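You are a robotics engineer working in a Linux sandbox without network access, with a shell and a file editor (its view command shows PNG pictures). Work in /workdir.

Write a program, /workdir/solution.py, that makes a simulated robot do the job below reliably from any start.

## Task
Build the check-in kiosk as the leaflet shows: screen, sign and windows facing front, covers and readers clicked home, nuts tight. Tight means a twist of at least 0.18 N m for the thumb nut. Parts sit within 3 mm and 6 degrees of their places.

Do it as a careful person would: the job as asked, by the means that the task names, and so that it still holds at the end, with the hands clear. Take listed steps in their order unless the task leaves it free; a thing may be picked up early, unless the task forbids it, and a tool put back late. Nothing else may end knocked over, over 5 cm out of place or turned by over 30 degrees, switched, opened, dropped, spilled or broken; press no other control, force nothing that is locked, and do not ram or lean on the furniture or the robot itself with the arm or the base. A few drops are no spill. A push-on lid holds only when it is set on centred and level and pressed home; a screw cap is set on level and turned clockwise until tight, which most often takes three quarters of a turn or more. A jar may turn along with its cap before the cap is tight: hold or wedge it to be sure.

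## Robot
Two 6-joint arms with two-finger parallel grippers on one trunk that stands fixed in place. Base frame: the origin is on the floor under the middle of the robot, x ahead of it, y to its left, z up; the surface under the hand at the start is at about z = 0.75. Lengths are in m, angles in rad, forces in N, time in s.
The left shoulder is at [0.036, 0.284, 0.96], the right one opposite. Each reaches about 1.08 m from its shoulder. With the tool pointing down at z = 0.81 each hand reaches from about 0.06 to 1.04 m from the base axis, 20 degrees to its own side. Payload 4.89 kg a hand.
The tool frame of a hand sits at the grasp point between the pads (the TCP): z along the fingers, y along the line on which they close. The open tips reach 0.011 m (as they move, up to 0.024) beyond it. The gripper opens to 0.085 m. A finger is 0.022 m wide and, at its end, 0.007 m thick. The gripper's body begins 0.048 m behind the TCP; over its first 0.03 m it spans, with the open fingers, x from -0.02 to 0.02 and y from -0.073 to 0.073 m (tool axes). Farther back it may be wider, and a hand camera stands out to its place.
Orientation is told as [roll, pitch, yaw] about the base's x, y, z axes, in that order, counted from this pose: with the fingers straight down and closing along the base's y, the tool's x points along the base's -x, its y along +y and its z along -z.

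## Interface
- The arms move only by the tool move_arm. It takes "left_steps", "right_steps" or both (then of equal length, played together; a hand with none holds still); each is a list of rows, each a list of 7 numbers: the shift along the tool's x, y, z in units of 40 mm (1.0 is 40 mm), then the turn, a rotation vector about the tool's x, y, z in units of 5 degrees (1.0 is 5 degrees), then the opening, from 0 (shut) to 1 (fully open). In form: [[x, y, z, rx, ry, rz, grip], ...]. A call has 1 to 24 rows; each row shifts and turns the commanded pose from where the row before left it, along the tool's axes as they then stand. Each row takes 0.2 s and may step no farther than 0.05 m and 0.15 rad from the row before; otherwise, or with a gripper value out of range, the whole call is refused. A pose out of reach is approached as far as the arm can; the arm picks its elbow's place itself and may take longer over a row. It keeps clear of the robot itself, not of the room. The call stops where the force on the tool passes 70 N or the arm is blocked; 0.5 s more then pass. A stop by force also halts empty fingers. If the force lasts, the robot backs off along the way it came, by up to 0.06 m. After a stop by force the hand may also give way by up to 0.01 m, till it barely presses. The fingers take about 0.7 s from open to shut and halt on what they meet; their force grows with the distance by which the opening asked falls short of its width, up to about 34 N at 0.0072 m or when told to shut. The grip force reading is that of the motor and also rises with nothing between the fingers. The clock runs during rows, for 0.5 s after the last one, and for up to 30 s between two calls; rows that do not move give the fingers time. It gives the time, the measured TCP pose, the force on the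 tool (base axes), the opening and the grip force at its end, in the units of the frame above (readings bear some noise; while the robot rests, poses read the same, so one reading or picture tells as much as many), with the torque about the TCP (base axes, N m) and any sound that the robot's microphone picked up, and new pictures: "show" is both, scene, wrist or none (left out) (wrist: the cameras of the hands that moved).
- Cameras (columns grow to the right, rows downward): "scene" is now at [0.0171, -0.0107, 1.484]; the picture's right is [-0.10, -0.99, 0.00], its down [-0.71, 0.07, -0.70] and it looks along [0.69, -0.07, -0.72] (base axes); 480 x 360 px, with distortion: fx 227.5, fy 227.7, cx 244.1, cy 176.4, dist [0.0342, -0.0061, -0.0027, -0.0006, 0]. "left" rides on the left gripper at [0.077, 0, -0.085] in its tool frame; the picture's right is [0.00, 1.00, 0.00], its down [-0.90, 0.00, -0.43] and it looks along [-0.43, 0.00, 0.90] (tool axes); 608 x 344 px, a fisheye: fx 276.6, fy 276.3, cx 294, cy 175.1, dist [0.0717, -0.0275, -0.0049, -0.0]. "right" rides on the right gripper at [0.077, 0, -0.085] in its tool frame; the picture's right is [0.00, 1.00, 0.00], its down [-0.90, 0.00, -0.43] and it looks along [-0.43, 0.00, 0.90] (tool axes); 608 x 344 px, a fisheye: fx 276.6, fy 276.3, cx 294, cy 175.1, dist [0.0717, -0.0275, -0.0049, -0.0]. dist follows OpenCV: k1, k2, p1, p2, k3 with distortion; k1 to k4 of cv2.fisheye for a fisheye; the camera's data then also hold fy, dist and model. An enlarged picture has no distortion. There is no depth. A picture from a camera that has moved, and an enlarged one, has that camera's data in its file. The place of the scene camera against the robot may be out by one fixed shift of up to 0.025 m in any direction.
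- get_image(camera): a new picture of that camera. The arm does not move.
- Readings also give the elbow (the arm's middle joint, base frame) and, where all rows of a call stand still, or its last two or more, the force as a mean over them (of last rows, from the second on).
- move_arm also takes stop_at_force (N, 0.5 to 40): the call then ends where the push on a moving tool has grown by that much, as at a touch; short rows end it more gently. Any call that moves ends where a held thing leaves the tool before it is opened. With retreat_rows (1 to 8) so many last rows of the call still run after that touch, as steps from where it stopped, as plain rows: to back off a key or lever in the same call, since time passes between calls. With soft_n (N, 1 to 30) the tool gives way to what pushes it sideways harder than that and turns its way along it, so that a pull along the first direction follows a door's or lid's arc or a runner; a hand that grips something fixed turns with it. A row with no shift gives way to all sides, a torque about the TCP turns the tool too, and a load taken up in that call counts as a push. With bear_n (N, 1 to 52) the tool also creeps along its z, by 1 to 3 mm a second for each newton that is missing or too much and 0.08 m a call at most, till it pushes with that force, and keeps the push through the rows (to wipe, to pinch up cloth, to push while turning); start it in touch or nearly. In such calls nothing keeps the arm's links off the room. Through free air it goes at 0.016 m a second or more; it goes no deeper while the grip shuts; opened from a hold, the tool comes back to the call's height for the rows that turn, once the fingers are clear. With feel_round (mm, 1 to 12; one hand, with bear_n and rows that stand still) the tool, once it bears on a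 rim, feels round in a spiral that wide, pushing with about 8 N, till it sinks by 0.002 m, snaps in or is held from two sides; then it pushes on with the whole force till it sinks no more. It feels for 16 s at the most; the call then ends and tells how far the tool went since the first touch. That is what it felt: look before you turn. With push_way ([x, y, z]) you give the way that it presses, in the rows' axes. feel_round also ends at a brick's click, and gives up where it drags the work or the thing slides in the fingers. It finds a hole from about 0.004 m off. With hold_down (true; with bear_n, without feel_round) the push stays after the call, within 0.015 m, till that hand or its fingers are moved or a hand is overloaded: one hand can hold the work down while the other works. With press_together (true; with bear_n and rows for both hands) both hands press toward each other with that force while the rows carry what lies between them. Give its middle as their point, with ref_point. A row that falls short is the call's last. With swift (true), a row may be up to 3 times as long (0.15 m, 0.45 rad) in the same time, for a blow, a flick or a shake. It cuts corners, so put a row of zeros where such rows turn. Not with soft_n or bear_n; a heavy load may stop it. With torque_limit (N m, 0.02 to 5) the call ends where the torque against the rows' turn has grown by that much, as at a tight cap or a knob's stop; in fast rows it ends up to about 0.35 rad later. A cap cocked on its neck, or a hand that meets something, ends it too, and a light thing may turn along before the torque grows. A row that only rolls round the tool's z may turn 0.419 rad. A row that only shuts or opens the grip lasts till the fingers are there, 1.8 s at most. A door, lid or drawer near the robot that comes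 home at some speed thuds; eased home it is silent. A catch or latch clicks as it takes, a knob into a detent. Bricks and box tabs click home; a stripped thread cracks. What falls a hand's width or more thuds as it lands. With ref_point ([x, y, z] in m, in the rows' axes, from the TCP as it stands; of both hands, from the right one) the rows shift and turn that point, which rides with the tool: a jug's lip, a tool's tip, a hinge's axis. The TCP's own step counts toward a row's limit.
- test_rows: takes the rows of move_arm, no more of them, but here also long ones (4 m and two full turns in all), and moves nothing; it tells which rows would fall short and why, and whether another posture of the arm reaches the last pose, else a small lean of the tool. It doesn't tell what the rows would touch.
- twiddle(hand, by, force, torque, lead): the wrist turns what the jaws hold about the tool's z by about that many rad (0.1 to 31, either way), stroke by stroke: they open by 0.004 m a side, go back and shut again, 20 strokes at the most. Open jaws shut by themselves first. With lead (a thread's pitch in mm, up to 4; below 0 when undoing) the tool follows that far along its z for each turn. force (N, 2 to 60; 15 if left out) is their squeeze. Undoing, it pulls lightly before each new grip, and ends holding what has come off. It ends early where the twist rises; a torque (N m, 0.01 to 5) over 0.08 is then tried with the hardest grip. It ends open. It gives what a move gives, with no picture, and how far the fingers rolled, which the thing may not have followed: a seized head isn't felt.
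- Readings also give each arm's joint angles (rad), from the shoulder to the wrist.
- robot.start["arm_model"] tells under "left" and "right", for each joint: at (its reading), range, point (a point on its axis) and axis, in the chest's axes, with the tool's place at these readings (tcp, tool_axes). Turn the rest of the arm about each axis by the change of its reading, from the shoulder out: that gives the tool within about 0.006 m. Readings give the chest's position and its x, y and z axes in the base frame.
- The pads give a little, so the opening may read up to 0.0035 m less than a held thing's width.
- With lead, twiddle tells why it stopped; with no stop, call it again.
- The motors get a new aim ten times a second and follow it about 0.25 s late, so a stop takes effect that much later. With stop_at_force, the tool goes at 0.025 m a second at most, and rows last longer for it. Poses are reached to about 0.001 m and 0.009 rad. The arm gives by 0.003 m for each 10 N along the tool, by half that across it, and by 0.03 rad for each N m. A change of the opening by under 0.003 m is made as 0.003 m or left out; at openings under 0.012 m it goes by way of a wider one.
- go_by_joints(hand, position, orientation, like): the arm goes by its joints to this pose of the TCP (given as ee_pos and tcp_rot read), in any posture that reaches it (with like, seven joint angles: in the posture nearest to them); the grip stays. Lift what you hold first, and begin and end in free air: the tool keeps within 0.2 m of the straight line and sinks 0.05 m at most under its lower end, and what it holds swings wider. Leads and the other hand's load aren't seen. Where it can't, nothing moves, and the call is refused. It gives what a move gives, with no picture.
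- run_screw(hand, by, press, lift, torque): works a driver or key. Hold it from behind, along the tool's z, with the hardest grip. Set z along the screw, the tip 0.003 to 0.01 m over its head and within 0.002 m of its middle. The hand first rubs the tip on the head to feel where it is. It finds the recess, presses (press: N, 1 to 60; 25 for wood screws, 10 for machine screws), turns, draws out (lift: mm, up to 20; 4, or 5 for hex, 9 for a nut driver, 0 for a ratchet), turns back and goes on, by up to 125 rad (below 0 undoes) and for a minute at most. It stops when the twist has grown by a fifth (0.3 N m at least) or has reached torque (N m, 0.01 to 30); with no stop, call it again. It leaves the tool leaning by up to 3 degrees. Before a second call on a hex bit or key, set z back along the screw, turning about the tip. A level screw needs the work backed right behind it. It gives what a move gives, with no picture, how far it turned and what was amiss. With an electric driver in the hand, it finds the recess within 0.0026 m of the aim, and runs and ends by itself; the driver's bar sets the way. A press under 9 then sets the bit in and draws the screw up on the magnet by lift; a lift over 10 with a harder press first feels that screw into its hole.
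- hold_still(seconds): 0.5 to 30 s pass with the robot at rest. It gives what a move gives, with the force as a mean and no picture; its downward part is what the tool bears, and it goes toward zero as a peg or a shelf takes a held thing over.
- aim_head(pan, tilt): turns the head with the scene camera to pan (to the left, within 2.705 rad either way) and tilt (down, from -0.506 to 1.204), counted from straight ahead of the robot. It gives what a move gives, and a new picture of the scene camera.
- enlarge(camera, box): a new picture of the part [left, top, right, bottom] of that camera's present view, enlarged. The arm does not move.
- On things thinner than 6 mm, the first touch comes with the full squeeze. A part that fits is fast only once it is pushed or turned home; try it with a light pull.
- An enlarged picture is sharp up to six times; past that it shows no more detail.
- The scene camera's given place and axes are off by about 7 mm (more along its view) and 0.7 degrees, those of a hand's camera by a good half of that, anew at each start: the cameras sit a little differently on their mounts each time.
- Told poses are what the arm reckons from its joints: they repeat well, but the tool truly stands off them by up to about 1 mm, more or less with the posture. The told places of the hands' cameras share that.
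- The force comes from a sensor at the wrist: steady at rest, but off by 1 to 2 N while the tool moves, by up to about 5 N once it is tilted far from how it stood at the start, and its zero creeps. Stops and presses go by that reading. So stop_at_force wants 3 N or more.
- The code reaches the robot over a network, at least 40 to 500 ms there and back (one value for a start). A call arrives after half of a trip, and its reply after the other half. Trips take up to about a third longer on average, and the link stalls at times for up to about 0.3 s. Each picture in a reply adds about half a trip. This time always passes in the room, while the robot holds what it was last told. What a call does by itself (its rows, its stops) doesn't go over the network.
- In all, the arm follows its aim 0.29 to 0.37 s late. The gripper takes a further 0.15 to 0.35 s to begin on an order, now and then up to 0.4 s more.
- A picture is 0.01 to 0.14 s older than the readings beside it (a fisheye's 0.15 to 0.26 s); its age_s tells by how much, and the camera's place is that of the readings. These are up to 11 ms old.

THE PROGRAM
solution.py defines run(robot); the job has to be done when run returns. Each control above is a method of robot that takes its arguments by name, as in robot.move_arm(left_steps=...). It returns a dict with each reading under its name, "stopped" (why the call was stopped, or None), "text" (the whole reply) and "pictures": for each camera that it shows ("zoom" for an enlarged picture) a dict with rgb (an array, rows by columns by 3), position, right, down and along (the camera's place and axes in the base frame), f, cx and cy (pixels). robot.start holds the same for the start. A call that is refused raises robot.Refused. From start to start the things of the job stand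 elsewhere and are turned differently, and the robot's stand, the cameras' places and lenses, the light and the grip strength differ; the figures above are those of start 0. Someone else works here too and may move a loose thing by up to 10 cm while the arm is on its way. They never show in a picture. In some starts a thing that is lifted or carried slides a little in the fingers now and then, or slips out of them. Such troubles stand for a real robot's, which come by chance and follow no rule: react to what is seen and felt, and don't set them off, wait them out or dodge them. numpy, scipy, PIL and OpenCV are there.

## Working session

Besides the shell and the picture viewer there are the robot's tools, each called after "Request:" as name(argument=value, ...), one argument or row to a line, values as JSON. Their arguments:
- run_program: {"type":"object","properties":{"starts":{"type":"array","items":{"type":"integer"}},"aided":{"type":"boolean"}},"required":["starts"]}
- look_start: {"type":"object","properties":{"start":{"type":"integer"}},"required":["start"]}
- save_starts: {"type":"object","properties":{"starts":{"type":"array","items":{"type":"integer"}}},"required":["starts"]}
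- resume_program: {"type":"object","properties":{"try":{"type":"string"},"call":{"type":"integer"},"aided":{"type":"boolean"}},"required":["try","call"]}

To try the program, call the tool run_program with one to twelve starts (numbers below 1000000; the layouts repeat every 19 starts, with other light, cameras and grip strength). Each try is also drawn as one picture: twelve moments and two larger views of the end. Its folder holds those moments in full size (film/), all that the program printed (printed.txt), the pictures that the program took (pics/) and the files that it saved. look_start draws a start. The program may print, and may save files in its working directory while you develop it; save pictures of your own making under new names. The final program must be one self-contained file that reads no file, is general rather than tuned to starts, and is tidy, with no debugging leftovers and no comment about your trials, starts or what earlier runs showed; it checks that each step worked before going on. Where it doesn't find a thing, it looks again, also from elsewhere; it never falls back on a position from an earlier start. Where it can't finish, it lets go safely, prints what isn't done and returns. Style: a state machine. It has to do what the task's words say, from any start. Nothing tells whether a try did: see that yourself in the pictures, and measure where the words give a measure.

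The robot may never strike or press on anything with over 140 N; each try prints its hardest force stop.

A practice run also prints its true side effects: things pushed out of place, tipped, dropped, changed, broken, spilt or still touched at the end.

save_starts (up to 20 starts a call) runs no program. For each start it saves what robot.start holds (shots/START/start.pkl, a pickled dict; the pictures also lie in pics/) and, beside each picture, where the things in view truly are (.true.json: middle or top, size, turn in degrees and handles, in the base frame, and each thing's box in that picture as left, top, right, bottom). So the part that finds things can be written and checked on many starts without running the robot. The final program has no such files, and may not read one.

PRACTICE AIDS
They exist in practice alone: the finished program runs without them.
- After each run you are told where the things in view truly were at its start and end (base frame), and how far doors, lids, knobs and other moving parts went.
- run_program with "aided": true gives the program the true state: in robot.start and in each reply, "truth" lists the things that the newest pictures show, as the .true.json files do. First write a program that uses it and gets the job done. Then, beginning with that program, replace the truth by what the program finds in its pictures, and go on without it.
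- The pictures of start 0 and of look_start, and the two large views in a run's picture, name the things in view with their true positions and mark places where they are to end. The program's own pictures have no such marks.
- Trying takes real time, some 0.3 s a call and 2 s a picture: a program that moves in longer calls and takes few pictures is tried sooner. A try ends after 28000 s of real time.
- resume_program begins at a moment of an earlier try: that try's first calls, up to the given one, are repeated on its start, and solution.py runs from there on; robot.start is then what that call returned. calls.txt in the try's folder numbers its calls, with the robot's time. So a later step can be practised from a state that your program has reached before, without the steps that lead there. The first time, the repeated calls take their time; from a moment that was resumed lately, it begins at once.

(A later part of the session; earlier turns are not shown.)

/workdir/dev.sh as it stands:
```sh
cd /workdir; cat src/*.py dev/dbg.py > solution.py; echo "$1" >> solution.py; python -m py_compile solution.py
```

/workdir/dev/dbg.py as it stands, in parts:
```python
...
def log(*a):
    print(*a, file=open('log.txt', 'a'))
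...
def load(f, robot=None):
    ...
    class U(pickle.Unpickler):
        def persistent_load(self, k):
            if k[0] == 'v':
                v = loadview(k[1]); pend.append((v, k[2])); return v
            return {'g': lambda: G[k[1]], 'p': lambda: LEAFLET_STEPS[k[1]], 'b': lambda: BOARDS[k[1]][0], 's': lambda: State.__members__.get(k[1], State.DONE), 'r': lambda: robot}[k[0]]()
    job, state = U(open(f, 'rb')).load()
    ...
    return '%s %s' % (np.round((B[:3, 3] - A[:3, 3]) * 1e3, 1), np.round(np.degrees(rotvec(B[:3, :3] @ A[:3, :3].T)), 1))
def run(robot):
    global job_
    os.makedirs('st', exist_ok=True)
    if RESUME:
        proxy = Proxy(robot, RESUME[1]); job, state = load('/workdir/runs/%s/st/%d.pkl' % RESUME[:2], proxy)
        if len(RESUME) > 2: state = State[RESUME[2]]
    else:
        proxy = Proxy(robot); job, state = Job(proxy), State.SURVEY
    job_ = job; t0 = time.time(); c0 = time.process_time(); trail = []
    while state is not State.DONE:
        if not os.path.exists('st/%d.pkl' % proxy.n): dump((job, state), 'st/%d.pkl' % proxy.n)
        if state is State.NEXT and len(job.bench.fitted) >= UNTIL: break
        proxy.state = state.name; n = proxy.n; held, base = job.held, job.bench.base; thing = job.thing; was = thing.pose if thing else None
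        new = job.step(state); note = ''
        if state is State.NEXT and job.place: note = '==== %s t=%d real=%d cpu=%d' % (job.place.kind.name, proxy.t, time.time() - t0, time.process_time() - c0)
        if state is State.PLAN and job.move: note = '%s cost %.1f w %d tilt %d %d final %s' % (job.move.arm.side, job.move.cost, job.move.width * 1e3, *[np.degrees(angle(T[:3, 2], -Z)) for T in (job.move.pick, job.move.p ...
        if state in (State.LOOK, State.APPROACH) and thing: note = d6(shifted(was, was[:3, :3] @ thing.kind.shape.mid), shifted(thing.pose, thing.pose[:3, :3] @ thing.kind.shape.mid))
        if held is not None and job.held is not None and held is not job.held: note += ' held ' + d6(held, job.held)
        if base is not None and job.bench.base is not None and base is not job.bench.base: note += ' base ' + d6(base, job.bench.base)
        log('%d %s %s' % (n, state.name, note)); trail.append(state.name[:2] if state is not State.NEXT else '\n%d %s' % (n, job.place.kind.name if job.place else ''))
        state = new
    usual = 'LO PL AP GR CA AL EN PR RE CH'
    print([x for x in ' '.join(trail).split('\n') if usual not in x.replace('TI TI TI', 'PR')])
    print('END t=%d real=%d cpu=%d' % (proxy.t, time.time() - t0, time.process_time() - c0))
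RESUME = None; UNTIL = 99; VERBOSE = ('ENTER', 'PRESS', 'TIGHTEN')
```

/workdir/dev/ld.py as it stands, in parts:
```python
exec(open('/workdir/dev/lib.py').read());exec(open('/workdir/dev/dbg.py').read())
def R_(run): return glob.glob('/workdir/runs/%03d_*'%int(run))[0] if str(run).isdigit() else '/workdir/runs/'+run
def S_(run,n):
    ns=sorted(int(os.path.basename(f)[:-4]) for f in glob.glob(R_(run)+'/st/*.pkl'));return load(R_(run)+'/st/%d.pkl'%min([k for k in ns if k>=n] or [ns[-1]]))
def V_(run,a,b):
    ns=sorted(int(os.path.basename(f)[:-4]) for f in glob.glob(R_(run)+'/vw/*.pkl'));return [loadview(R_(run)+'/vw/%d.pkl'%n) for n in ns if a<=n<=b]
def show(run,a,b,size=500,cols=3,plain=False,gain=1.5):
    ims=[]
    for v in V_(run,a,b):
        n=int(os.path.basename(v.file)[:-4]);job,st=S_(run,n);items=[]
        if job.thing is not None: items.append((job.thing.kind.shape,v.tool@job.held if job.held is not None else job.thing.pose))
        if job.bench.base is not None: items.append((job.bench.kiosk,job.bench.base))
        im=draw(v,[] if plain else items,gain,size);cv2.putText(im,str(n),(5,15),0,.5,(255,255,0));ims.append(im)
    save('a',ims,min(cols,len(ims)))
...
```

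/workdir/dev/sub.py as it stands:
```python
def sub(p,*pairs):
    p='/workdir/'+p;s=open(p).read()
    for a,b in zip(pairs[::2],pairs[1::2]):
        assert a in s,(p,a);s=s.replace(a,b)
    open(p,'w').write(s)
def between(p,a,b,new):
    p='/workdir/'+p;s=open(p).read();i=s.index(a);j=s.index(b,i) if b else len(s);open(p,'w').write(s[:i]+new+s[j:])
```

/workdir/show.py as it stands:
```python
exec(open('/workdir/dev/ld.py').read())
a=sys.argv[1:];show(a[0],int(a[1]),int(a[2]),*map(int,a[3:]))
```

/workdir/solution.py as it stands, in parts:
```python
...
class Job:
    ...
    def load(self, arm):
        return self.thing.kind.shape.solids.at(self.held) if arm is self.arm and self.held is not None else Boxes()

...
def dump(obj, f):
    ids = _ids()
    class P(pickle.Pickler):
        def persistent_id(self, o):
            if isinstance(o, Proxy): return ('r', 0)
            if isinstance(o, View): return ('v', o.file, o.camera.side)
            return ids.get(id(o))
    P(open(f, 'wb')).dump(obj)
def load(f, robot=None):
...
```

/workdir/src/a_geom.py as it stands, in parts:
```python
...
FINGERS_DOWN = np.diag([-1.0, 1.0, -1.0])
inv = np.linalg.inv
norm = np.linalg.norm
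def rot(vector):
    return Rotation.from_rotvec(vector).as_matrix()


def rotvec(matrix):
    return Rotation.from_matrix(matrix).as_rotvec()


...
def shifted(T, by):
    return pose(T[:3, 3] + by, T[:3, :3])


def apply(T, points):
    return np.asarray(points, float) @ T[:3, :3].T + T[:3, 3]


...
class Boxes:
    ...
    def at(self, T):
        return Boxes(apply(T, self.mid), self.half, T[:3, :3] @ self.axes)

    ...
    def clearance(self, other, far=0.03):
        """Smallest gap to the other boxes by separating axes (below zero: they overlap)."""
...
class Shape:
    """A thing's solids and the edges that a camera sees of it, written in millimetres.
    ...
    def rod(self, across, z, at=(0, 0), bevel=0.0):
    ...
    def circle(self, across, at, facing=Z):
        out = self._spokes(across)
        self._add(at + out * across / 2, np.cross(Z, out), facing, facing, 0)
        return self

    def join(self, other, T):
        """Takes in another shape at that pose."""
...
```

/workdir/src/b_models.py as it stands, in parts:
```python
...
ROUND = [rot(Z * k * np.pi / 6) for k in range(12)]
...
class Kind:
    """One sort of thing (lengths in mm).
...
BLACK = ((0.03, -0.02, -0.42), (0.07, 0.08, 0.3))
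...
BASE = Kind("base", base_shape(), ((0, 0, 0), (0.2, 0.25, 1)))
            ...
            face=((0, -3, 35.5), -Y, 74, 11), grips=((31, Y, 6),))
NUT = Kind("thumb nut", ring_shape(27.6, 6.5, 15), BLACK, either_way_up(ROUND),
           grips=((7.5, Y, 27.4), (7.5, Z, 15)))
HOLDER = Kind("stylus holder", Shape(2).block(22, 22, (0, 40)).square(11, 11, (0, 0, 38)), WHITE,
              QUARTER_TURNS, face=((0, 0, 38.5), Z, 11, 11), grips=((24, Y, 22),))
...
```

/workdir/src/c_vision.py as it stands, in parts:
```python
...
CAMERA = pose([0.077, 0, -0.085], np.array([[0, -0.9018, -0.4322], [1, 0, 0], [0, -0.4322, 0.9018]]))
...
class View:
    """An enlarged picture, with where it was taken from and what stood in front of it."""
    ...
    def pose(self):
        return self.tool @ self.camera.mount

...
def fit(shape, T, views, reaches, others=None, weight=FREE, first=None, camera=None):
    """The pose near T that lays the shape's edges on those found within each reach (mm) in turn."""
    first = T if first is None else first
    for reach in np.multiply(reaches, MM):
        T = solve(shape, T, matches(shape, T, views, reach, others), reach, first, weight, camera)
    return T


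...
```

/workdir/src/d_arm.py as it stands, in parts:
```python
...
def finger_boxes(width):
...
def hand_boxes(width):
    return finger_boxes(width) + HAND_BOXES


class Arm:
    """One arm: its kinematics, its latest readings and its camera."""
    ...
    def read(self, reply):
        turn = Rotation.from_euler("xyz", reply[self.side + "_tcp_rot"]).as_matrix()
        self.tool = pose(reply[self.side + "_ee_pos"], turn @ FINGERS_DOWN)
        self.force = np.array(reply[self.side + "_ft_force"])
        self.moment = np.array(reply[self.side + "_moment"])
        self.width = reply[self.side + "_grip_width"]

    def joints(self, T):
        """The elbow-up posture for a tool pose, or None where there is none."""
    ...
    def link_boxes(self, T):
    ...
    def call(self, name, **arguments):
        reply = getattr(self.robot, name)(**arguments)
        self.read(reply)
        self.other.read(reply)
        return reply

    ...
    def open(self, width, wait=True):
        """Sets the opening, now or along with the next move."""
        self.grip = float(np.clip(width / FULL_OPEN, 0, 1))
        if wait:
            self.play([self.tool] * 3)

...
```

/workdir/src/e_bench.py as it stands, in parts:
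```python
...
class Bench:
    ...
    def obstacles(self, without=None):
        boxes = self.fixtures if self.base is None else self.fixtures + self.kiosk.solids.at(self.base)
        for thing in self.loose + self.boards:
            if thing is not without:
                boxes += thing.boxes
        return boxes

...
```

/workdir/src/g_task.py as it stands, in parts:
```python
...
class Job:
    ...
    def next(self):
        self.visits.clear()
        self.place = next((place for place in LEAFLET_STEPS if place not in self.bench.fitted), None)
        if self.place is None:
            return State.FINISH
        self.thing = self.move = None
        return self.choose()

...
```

View /workdir/v/a.png

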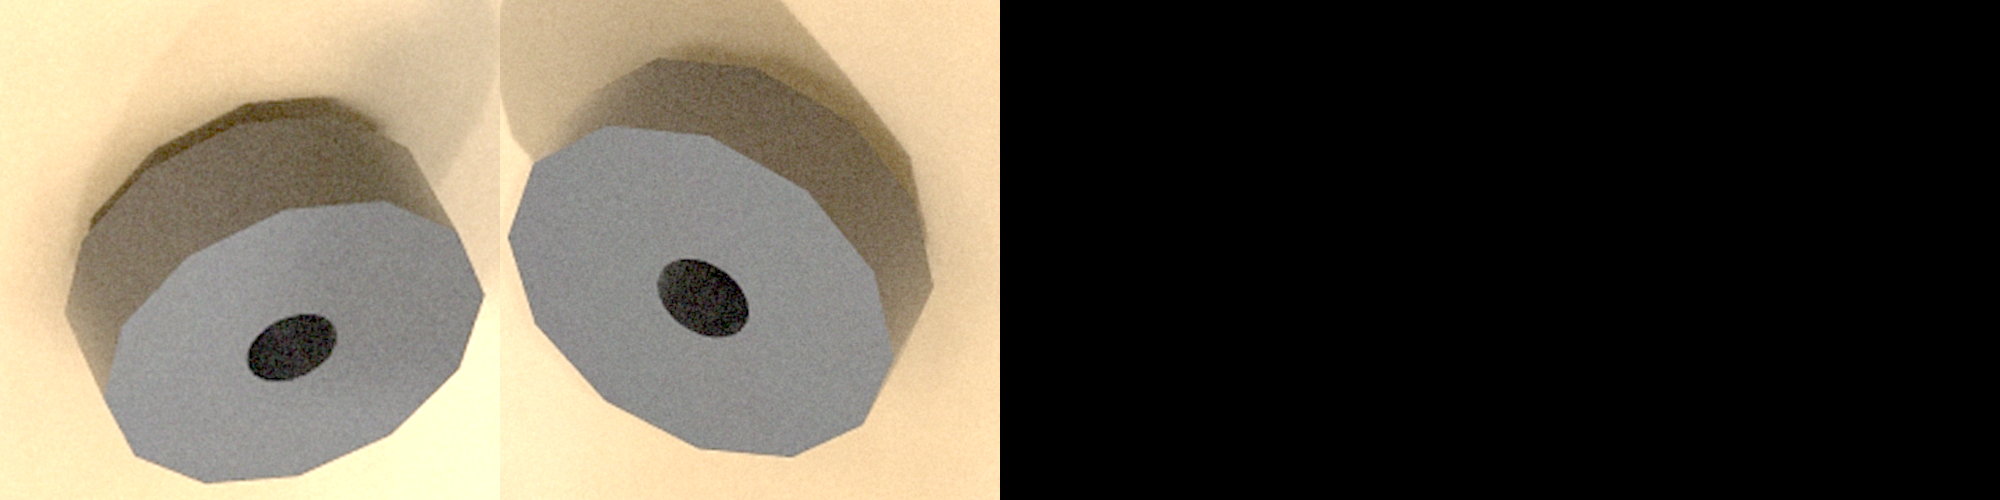

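```bash
cd /workdir
python - <<'EOF'
exec(open('dev/sub.py').read())
between('src/b_models.py','NUT = Kind(','HOLDER = Kind(','''NUT = Kind("thumb nut", Shape(2).rod(14, (0, 4)).rod(27.5, (4, 15)).circle(6.5, (0, 0, 15)), BLACK, ROUND,
           grips=((9.5, Y, 27.4), (7.5, Z, 15)))
''')
sub('dev/dbg.py',"    return v\nArm.look","""    audit(self, v)
    return v
TRUE = {'power pack': 'power pack', 'ballast block': 'ballast block', 'post': 'frame post', 'sill': 'tablet sill', 'tablet': 'check-in tablet', 'rail': 'frame rail', 'sign': 'header sign', 'orange reader': 'ticket scanner', 'blue reader': 'card reader'}
seen_at = {}; events = []
def audit(arm, v):
    truth = arm.robot.truth or []; job = job_
    if job.held is not None and arm is job.arm:
        T = v.tool @ job.held; m = apply(T, job.thing.kind.shape.mid); ts = [t for t in truth if t['name'] == TRUE.get(job.thing.kind.name, job.thing.kind.name)]
        if ts:
            t = min(ts, key=lambda t: norm(m - t['centre'])); e = (t['centre'] - m) @ v.tool[:3, :3] * 1e3; tilt = np.degrees(np.arccos(np.clip(T[2, 2], -1, 1)))
            if norm(e) > 2.2 or abs(tilt - t['tilt']) > 1.6:
                events.append('%d OFF %s %s tilt %d/%d' % (arm.robot.n, job.thing.kind.name, e.round(1), tilt, t['tilt'])); log('    ' + events[-1])
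    for t in truth:
        name = t['name']
        if job.thing is not None and name == TRUE.get(job.thing.kind.name, job.thing.kind.name) and arm.robot.state not in ('LOOK', 'APPROACH', 'SEARCH'): seen_at.setdefault(name, []).append(t['centre']); continue
        if name in seen_at and min(norm(np.subtract(t['centre'], c)) for c in seen_at[name]) > .004 and len(seen_at[name]) > (name in ('ballast block', 'frame post', 'thumb nut') or 'board' in name):
            events.append('%d MOVED %s %s from %s' % (arm.robot.n, name, t['centre'], seen_at[name][-1])); log('    ' + events[-1])
        if t['centre'] not in seen_at.setdefault(name, []): seen_at[name].append(t['centre'])
Arm.look""",
"    print('END t","    print(events[:12])\n    print('END t")
sub('dev/dbg.py',"def run(robot):\n    global job_","def run(robot):\n    try: run_(robot)\n    except Exception: print('CRASH', ''.join(traceback.format_exc().splitlines(True)[-7:])[-700:])\ndef run_(robot):\n    global job_")
EOF
./dev.sh 'RESUME=("012_start1",457)'
```

```text
(no output)
```

Request:
resume_program(
  try="012_start1",
  call=457,
  aided=true,
)

```text
start 1: the program ran to its end; ended at 1591 s after 95 calls; force stops 0; side effects: none; picture: runs/015_start1/film.png
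truly, at the start (base frame, m): kiosk base middle [0.702, 0.069, 0.772], turned -95.0 degrees; ballast block middle [0.523, -0.026, 0.765], turned 16.0 degrees; ballast block middle [0.632, -0.41, 0.769], turned 46.0 degrees; power pack middle [0.478, -0.299, 0.765], turned 73.0 degrees; frame post middle [0.715, 0.458, 0.845], turned -90.0 degrees; frame post middle [0.715, 0.266, 0.845], turned -90.0 degrees; tablet sill middle [0.6, 0.362, 0.767], turned -90.0 degrees; check-in tablet middle [0.78, 0.362, 0.811], turned -90.0 degrees; frame rail middle [0.653, 0.362, 0.769], turned -90.0 degrees; header sign middle [0.715, 0.362, 0.782], turned -90.0 degrees; label roll middle [0.51, -0.101, 0.764], turned -46.0 degrees; stylus holder middle [0.72, -0.113, 0.77], turned -18.0 degrees; stylus middle [0.767, -0.187, 0.806], turned -90.0 degrees; ballast cover middle [0.535, 0.362, 0.777], turned -90.0 degrees; thumb nut middle [0.543, -0.222, 0.766], turned -90.0 degrees; thumb nut middle [0.543, -0.302, 0.766], turned -90.0 degrees
truly, at the end (base frame, m): kiosk base middle [0.702, 0.069, 0.772], turned -95.0 degrees; frame post middle [0.695, -0.022, 0.85], turned 84.0 degrees; frame post middle [0.71, 0.161, 0.85], turned -96.0 degrees; tablet sill middle [0.702, 0.069, 0.8], turned 85.0 degrees; check-in tablet middle [0.702, 0.069, 0.86], turned -94.0 degrees; frame rail middle [0.703, 0.069, 0.924], turned 86.0 degrees; header sign middle [0.702, 0.07, 0.949], turned -95.0 degrees; label roll middle [0.643, 0.168, 0.783], turned -80.0 degrees; stylus holder middle [0.628, -0.025, 0.784], turned -94.0 degrees; stylus middle [0.767, -0.187, 0.806], turned -90.0 degrees; ballast cover middle [0.77, 0.064, 0.782], turned 85.0 degrees; thumb nut middle [0.71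, 0.161, 0.933], turned -164.0 degrees; thumb nut middle [0.695, -0.022, 0.933], turned 117.0 degrees; printer cover middle [0.689, -0.262, 0.779], turned -90.0 degrees; card reader middle [0.689, -0.18, 0.784], turned -90.0 degrees; ticket scanner middle [0.633, 0.033, 0.791], turned -95.0 degrees
Not done: blue reader, printer cover, stylus
['', '506 blue reader LO SE SE SE SE SE SE SE GI']
['481 MOVED ticket scanner [0.549, -0.336, 0.785] from [0.551, -0.337, 0.83]', '495 OFF orange reader [-1.2 -0.5  2.3] tilt 0/1']
END t=1590 real=188 cpu=86
```

```bash
cd /workdir; grep -v -E "GRASP|CARRY|RELEASE|APPROACH|^[0-9]+ (ENTER|PRESS|CHECK|ALIGN)" runs/015*/log.txt | cut -c1-150
```

```text
457 NEXT ==== orange reader t=0 real=0 cpu=0
457 LOOK [-0.9  0.1 -0.1] [-9.3 90.  -1.8]
466 PLAN right cost 2.8 w 30 tilt 45 45 final False
    follow 0.82 0.82 [-0.4 -0.2 -0.4] [-0.   0.4  0. ] [-2.4  0.5 14.7] [-0.   7.4  0.1]
    #477 move stop_at_force=3 h=0.8 F=[0.3 0.8 2.2] M=[ 0.   -0.13  0.09] w=30.0 stopped in row 9 (right hand): TOUCH's line, as far along as 
474 LAY_DOWN 
    481 MOVED ticket scanner [0.549, -0.336, 0.785] from [0.551, -0.337, 0.83]
479 LOOK [-0.9  0.4 -0.3] [-0.2 -0.1 -0.9]
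485 PLAN right cost 0.4 w 30 tilt 7 7 final True
    495 OFF orange reader [-1.2 -0.5  2.3] tilt 0/1
    follow 0.79 0.84 [-0.2 -0.1  0.3] [-0.  -0.1  0. ] [-1.8 -0.1  1.3] [-0.1 -1.1  0.1]
    kiosk 0.69 484 [0.9 0.4 0.4] [ 0.1 -0.1  0. ]
    follow 0.78 0.83 [-0.6 -0.  -0.1] [-0.1 -0.4  0. ] [-1.6  0.   0.2] [-0.1 -1.9  0. ]
    kiosk 0.57 144 [-0.2 -0.5 -0.1] [ 0.  -0.  -0.1]
    left over [ 0.  -0.5  0.3] [-0.1 -0.   0.4]
    #501 move  h=6.7 F=[-1.1 -0.5 -0.7] M=[ 0.11 -0.14  0.03] w=30.0  
    #502 move stop_at_force=8 h=2.6 F=[-0.5 -0.5  0. ] M=[ 0.08 -0.05  0.03] w=30.0  
    #503 move bear_n=34 h=0.5 F=[-9.5 -3.5 33.6] M=[-0.1  -0.02 -0.04] w=30.0  snap
    check 0.86 153 [ 0.5 -0.1 -0.3] [ 0.2 -0.6 -0.1] at goal 0.79
506 NEXT ==== blue reader t=1457 real=63 cpu=10
506 LOOK [0. 0. 0.] [0. 0. 0.]
506 SEARCH 
512 SEARCH 
520 SEARCH 
528 SEARCH 
536 SEARCH 
544 SEARCH 
552 SEARCH 
552 GIVE_UP 
```

```bash
cd /workdir && grep -E "^#(49[6-9]|50[0-5]) " -A14 runs/015*/texts.txt | grep -E "^#|right_(ee|tcp)" | paste - - - | cut -c1-190; cat > dev/x.py <<'EOF'
exec(open('/workdir/dev/ld.py').read())
job,st=S_(15,506);job.next();arm=job.arm;O=job.bench.obstacles();print(arm.side,arm.width,arm.joints(arm.tool)['roll'])
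H=hand_boxes(arm.width).at(arm.tool)+arm.link_boxes(arm.tool)
for h in (0,.02,.05,.1):
    T=shifted(arm.tool,Z*h);H=hand_boxes(arm.width).at(T)+arm.link_boxes(T);print(h,np.array([H[[i]].clearance(O)*1e3 for i in range(len(H))]).round())
EOF
python dev/x.py
```

```text
#496 move_arm {'right_steps': 4}	right_ee_pos: [0.6311, 0.0335, 0.8322]	right_tcp_rot: [0.005, -0.129, -0.084]
#497 enlarge {'camera': 'right', 'box': [200, 114, 379, 293]}	#498 move_arm {'right_steps': 5}	right_ee_pos: [0.6312, 0.0339, 0.8222]
right_tcp_rot: [0.004, -0.121, -0.084]	#499 move_arm {'right_steps': 2}	right_ee_pos: [0.6311, 0.0328, 0.8223]
right_tcp_rot: [-0.005, -0.122, -0.082]	#500 move_arm {'right_steps': 2}	right_ee_pos: [0.631, 0.034, 0.8218]
right_tcp_rot: [0.003, -0.12, -0.092]	#501 move_arm {'right_steps': 10}	right_ee_pos: [0.6307, 0.0332, 0.8143]
right_tcp_rot: [0.003, -0.121, -0.082]	#502 move_arm {'right_steps': 2, 'stop_at_force': 8}	right_ee_pos: [0.6309, 0.0334, 0.8102]
right_tcp_rot: [0.003, -0.121, -0.082]	#503 move_arm {'right_steps': 8, 'bear_n': 34, 'push_way': [0.12070495590320647, -0.0029780608146908463, 0.9926839601676806]}	right_ee_pos: [0.6304, 0.
right_tcp_rot: [0.004, -0.128, -0.085]	#504 move_arm {'right_steps': 3}	right_ee_pos: [0.6304, 0.0336, 0.8081]
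right_tcp_rot: [0.004, -0.128, -0.085]	#505 move_arm {'right_steps': 7}	right_ee_pos: [0.6313, 0.033, 0.8269]
right_tcp_rot: [0.003, -0.119, -0.086]		
right 0.0367 0.5897765093965234
0 [ 3.  3. 22. 30.  4.  4. 22. 30. 26. 12. 30. 30. 30. 30. 30. 30. 30. 30.]
0.02 [ 5. 16. 30. 30.  5. 16. 30. 30. 25. 11. 30. 30. 30. 30. 30. 30. 30. 30.]
0.05 [30. 30. 30. 30. 30. 30. 30. 30. 30. 17. 30. 30. 30. 30. 30. 30. 30. 30.]
0.1 [30. 30. 30. 30. 30. 30. 30. 30. 30. 30. 30. 30. 30. 30. 30. 30. 30. 30.]
```

```bash
cd /workdir && cat src/a_geom.py src/b_models.py src/c_vision.py src/d_arm.py > solution.py && cat >> solution.py <<'EOF'
def run(robot):
    R=Arm(robot,'right');L=Arm(robot,'left');R.other=L;L.other=R
    out=open('log.txt','w')
    def rep(tag,T): print(tag,np.round((R.tool[:3,3]-T[:3,3])*1e3,1),np.round(rotvec(R.tool[:3,:3]@T[:3,:3].T)*1e3),file=out)
    C=R.tool.copy()
    def go(T,**k):
        nonlocal C
        R.tool=C;R.go(T,**k);C=T
    for k,T in enumerate([pose((.63,-.1,1.0),rot(Y*.12)@FINGERS_DOWN),pose((.7,-.2,1.02),rot(Z*1.2)@FINGERS_DOWN)]):
        go(T);rep('arrive',T)
        for _ in range(2): R.call('hold_still',seconds=1);rep(' hold',T)
        go(T);rep(' zero',T)
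        for d in (-.01,-.01):
            T=shifted(T,Z*d);go(T,step=.004);rep(' down',T)
            R.call('hold_still',seconds=1);rep('   hold',T)
        for d in (.0005,.0005,-.0005,-.0005):
            T=shifted(T,Y*d);go(T,rest=1);rep(' y%+.1f'%(d*1e3),T)
        for d in (.004,-.004):
            T=T@pose(axes=rot(X*d));go(T,rest=1);rep(' rx%+.0f'%(d*1e3),T)
        T=shifted(T,Z*-.007);go(T,step=.001);rep(' slow',T)
EOF
```

```text
(no output)
```

Request:
run_program(
  starts=[1],
  aided=true,
)

```text
start 1: the program ran to its end; ended at 53 s after 30 calls; force stops 0; side effects: none; picture: runs/016_start1/film.png
truly, at the start (base frame, m): kiosk base middle [0.702, 0.069, 0.772], turned -95.0 degrees; ballast block middle [0.523, -0.026, 0.765], turned 16.0 degrees; ballast block middle [0.632, -0.41, 0.769], turned 46.0 degrees; power pack middle [0.478, -0.299, 0.765], turned 73.0 degrees; frame post middle [0.715, 0.458, 0.845], turned -90.0 degrees; frame post middle [0.715, 0.266, 0.845], turned -90.0 degrees; tablet sill middle [0.6, 0.362, 0.767], turned -90.0 degrees; check-in tablet middle [0.78, 0.362, 0.811], turned -90.0 degrees; frame rail middle [0.653, 0.362, 0.769], turned -90.0 degrees; header sign middle [0.715, 0.362, 0.782], turned -90.0 degrees; label roll middle [0.51, -0.101, 0.764], turned -46.0 degrees; stylus holder middle [0.72, -0.113, 0.77], turned -18.0 degrees; stylus middle [0.767, -0.187, 0.806], turned -90.0 degrees; ballast cover middle [0.535, 0.362, 0.777], turned -90.0 degrees; thumb nut middle [0.543, -0.222, 0.766], turned -90.0 degrees; thumb nut middle [0.543, -0.302, 0.766], turned -90.0 degrees
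truly, at the end (base frame, m): kiosk base middle [0.702, 0.069, 0.772], turned -95.0 degrees; ballast block middle [0.523, -0.026, 0.765], turned 16.0 degrees; ballast block middle [0.632, -0.41, 0.769], turned 46.0 degrees; power pack middle [0.478, -0.299, 0.765], turned 73.0 degrees; frame post middle [0.715, 0.458, 0.845], turned -90.0 degrees; frame post middle [0.715, 0.266, 0.845], turned -90.0 degrees; tablet sill middle [0.6, 0.362, 0.767], turned -90.0 degrees; check-in tablet middle [0.78, 0.362, 0.811], turned -90.0 degrees; frame rail middle [0.653, 0.362, 0.769], turned -90.0 degrees; header sign middle [0.715, 0.362, 0.782], turned -90.0 degrees; label roll middle [0.51, -0.101, 0.764], turned -46.0 degrees; stylus holder middle [0.72, -0.113, 0.77], turned -18.0 degrees; stylus middle [0.767, -0.187, 0.806], turned -90.0 degrees; ballast cover middle [0.535, 0.362, 0.777], turned -90.0 degrees; thumb nut middle [0.543, -0.222, 0.766], turned -90.0 degrees; thumb nut middle [0.543, -0.302, 0.766], turned -90.0 degrees
```

```bash
cd /workdir && cat runs/016*/log.txt
```

```text
arrive [-0.4  0.3  0.2] [-0. -1. -2.]
 hold [-0.5 -0.1  0.3] [ 2. -1. -2.]
 hold [-0.5 -0.1  0.3] [ 2. -1. -2.]
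 zero [-0.5 -0.1  0.3] [ 2. -1. -2.]
 down [0.4 0.  0.1] [ 2. -1. -2.]
   hold [0.4 0.  0.1] [ 2. -1. -2.]
 down [ 0.2 -0.1  0.5] [ 2. -1. -2.]
   hold [ 0.2 -0.1  0.5] [ 2. -1. -2.]
 y+0.5 [0.1 0.3 0.5] [ 2. -1. -2.]
 y+0.5 [ 0.1 -0.2  0.6] [ 2. -1. -2.]
 y-0.5 [0.1 0.3 0.6] [ 2. -1. -2.]
 y-0.5 [0.2 0.  0.6] [ 2. -1. -2.]
 rx+4 [0.2 0.  0.6] [ 6. -1. -3.]
 rx-4 [0.2 0.  0.6] [ 2. -1. -2.]
 slow [0.  0.  0.1] [ 2. -1. -2.]
arrive [-0.4 -0.2 -0.1] [-1.  3. -1.]
 hold [-0.4 -0.1 -0.1] [-1.  3. -3.]
 hold [-0.4 -0.1 -0.1] [-1.  3. -3.]
 zero [-0.4 -0.1 -0.1] [-1.  3. -3.]
 down [-0.2  0.1 -0.4] [-1.  3. -3.]
   hold [-0.2  0.1 -0.3] [-1.  3. -3.]
 down [-0.3  0.1  0.1] [-1.  3. -3.]
   hold [-0.3  0.1  0.1] [-1.  3. -3.]
 y+0.5 [-0.5  0.9 -0.2] [-1.  3. -3.]
 y+0.5 [-0.5  0.4 -0.1] [-1.  3. -3.]
 y-0.5 [-0.5  0.8 -0.1] [-1.  3. -3.]
 y-0.5 [-0.5  0.3  0.2] [-1.  3. -3.]
 rx+4 [-0.4  0.3  0.1] [ 1. -4. -3.]
 rx-4 [-0.4  0.3  0.1] [-1.  3. -2.]
 slow [-0.1  0.4 -0.2] [-1.  3. -2.]
```

```bash
cd /workdir && cat src/a_geom.py src/b_models.py src/c_vision.py src/d_arm.py > solution.py && cat >> solution.py <<'EOF'
def run(robot):
    import pickle
    R=Arm(robot,'right');L=Arm(robot,'left');R.other=L;L.other=R
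    C=R.tool.copy();out=[];rng=np.random.default_rng(0)
    L.go(shifted(L.tool,Z*.08),L.parked)
    def go(T,**k):
        nonlocal C
        R.tool=C;R.go(T,**k);C=T
    T0=pose((.70,.06,.9),rot(Z*.3)@FINGERS_DOWN)
    go(shifted(T0,Z*.12));go(T0)
    for k in range(24):
        T=T0@pose(rng.normal(size=3)*(.0006 if k<12 else .004),rot(rng.normal(size=3)*(.003 if k<12 else .01)))
        go(T);p=robot.enlarge(camera='right',box=[150,20,440,310])['pictures']['zoom']
        out.append((C.copy(),R.tool.copy(),p))
    pickle.dump(out,open('o.pkl','wb'))
EOF
cat > dev/x.py <<'EOF'
exec(open('/workdir/dev/ld.py').read())
job,_=S_(9,102);cam=job.arms[0].camera;B=job.bench.base
D=pickle.load(open(R_(17)+'/o.pkl','rb'));E={k:[] for k in('cmd','read','told')}
for C,M,p in D:
    v=View(p,C,cam,finger_boxes(.085).at(C));T=fit(BASE.shape,B,[v],(4,3,2,1.5,1,1))
    true=B@inv(T)@C
    K=pose(p['position'],np.c_[p['right'],p['down'],p['along']])@inv(CAMERA)
    for k,A in(('cmd',C),('read',M),('told',K)):
        d=inv(A)@true;E[k].append(np.r_[apply(d,(0,0,.13))-(0,0,.13),d[:3,3],rotvec(d[:3,:3])]*1e3)
for k,e in E.items(): e=np.array(e);print(k,e[:12].std(0),e[12:].std(0))
EOF
```

```text
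(no output)
```

Request:
run_program(
  starts=[1],
  aided=true,
)

```text
start 1: the program ran to its end; ended at 58 s after 51 calls; force stops 0; side effects: none; picture: runs/017_start1/film.png
truly, at the start (base frame, m): kiosk base middle [0.702, 0.069, 0.772], turned -95.0 degrees; ballast block middle [0.523, -0.026, 0.765], turned 16.0 degrees; ballast block middle [0.632, -0.41, 0.769], turned 46.0 degrees; power pack middle [0.478, -0.299, 0.765], turned 73.0 degrees; frame post middle [0.715, 0.458, 0.845], turned -90.0 degrees; frame post middle [0.715, 0.266, 0.845], turned -90.0 degrees; tablet sill middle [0.6, 0.362, 0.767], turned -90.0 degrees; check-in tablet middle [0.78, 0.362, 0.811], turned -90.0 degrees; frame rail middle [0.653, 0.362, 0.769], turned -90.0 degrees; header sign middle [0.715, 0.362, 0.782], turned -90.0 degrees; label roll middle [0.51, -0.101, 0.764], turned -46.0 degrees; stylus holder middle [0.72, -0.113, 0.77], turned -18.0 degrees; stylus middle [0.767, -0.187, 0.806], turned -90.0 degrees; ballast cover middle [0.535, 0.362, 0.777], turned -90.0 degrees; thumb nut middle [0.543, -0.222, 0.766], turned -90.0 degrees; thumb nut middle [0.543, -0.302, 0.766], turned -90.0 degrees
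truly, at the end (base frame, m): kiosk base middle [0.702, 0.069, 0.772], turned -95.0 degrees; ballast block middle [0.523, -0.026, 0.765], turned 16.0 degrees; ballast block middle [0.632, -0.41, 0.769], turned 46.0 degrees; power pack middle [0.478, -0.299, 0.765], turned 73.0 degrees; frame post middle [0.715, 0.458, 0.845], turned -90.0 degrees; frame post middle [0.715, 0.266, 0.845], turned -90.0 degrees; tablet sill middle [0.6, 0.362, 0.767], turned -90.0 degrees; check-in tablet middle [0.78, 0.362, 0.811], turned -90.0 degrees; frame rail middle [0.653, 0.362, 0.769], turned -90.0 degrees; header sign middle [0.715, 0.362, 0.782], turned -90.0 degrees; label roll middle [0.51, -0.101, 0.764], turned -46.0 degrees; stylus holder middle [0.72, -0.113, 0.77], turned -18.0 degrees; stylus middle [0.767, -0.187, 0.806], turned -90.0 degrees; ballast cover middle [0.535, 0.362, 0.777], turned -90.0 degrees; thumb nut middle [0.543, -0.222, 0.766], turned -90.0 degrees; thumb nut middle [0.543, -0.302, 0.766], turned -90.0 degrees
```

```bash
cd /workdir && python dev/x.py
```

```text
cmd [0.37 0.44 0.3  0.31 0.22 0.3  2.97 2.42 1.87] [0.46 0.27 0.29 0.36 0.29 0.29 2.75 2.84 2.36]
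read [0.11 0.11 0.07 0.11 0.11 0.07 0.22 0.16 0.23] [0.16 0.12 0.16 0.13 0.12 0.16 0.79 0.41 0.7 ]
told [0.16 0.11 0.09 0.15 0.1  0.09 0.16 0.16 0.17] [0.12 0.13 0.15 0.1  0.16 0.16 0.46 0.16 0.25]
```

```bash
cd /workdir; ls; wc -l src/*.py dev/*.py; cat dev.sh build.sh
```

```text
__pycache__
build.sh
dev
dev.sh
mont.py
pics
runs
shots
show.py
solution.py
src
start0
v
   244 src/a_geom.py
   206 src/b_models.py
   391 src/c_vision.py
   176 src/d_arm.py
    90 src/e_bench.py
   219 src/f_plan.py
   356 src/g_task.py
   105 dev/dbg.py
    15 dev/e1.py
    32 dev/e2.py
    36 dev/e3.py
    27 dev/e4.py
    80 dev/exp_lib.py
    22 dev/ld.py
    91 dev/lib.py
    23 dev/m1.py
    14 dev/m2.py
    16 dev/m3.py
    79 dev/meas.py
    25 dev/models0.py
     7 dev/sub.py
    12 dev/t1.py
    27 dev/t2.py
    15 dev/t3.py
    19 dev/t4.py
    26 dev/tools.py
    10 dev/x.py
  2363 total
cd /workdir; cat src/*.py dev/dbg.py > solution.py; echo "$1" >> solution.py; python -m py_compile solution.py
cat /workdir/src/*.py > /workdir/solution.py
```

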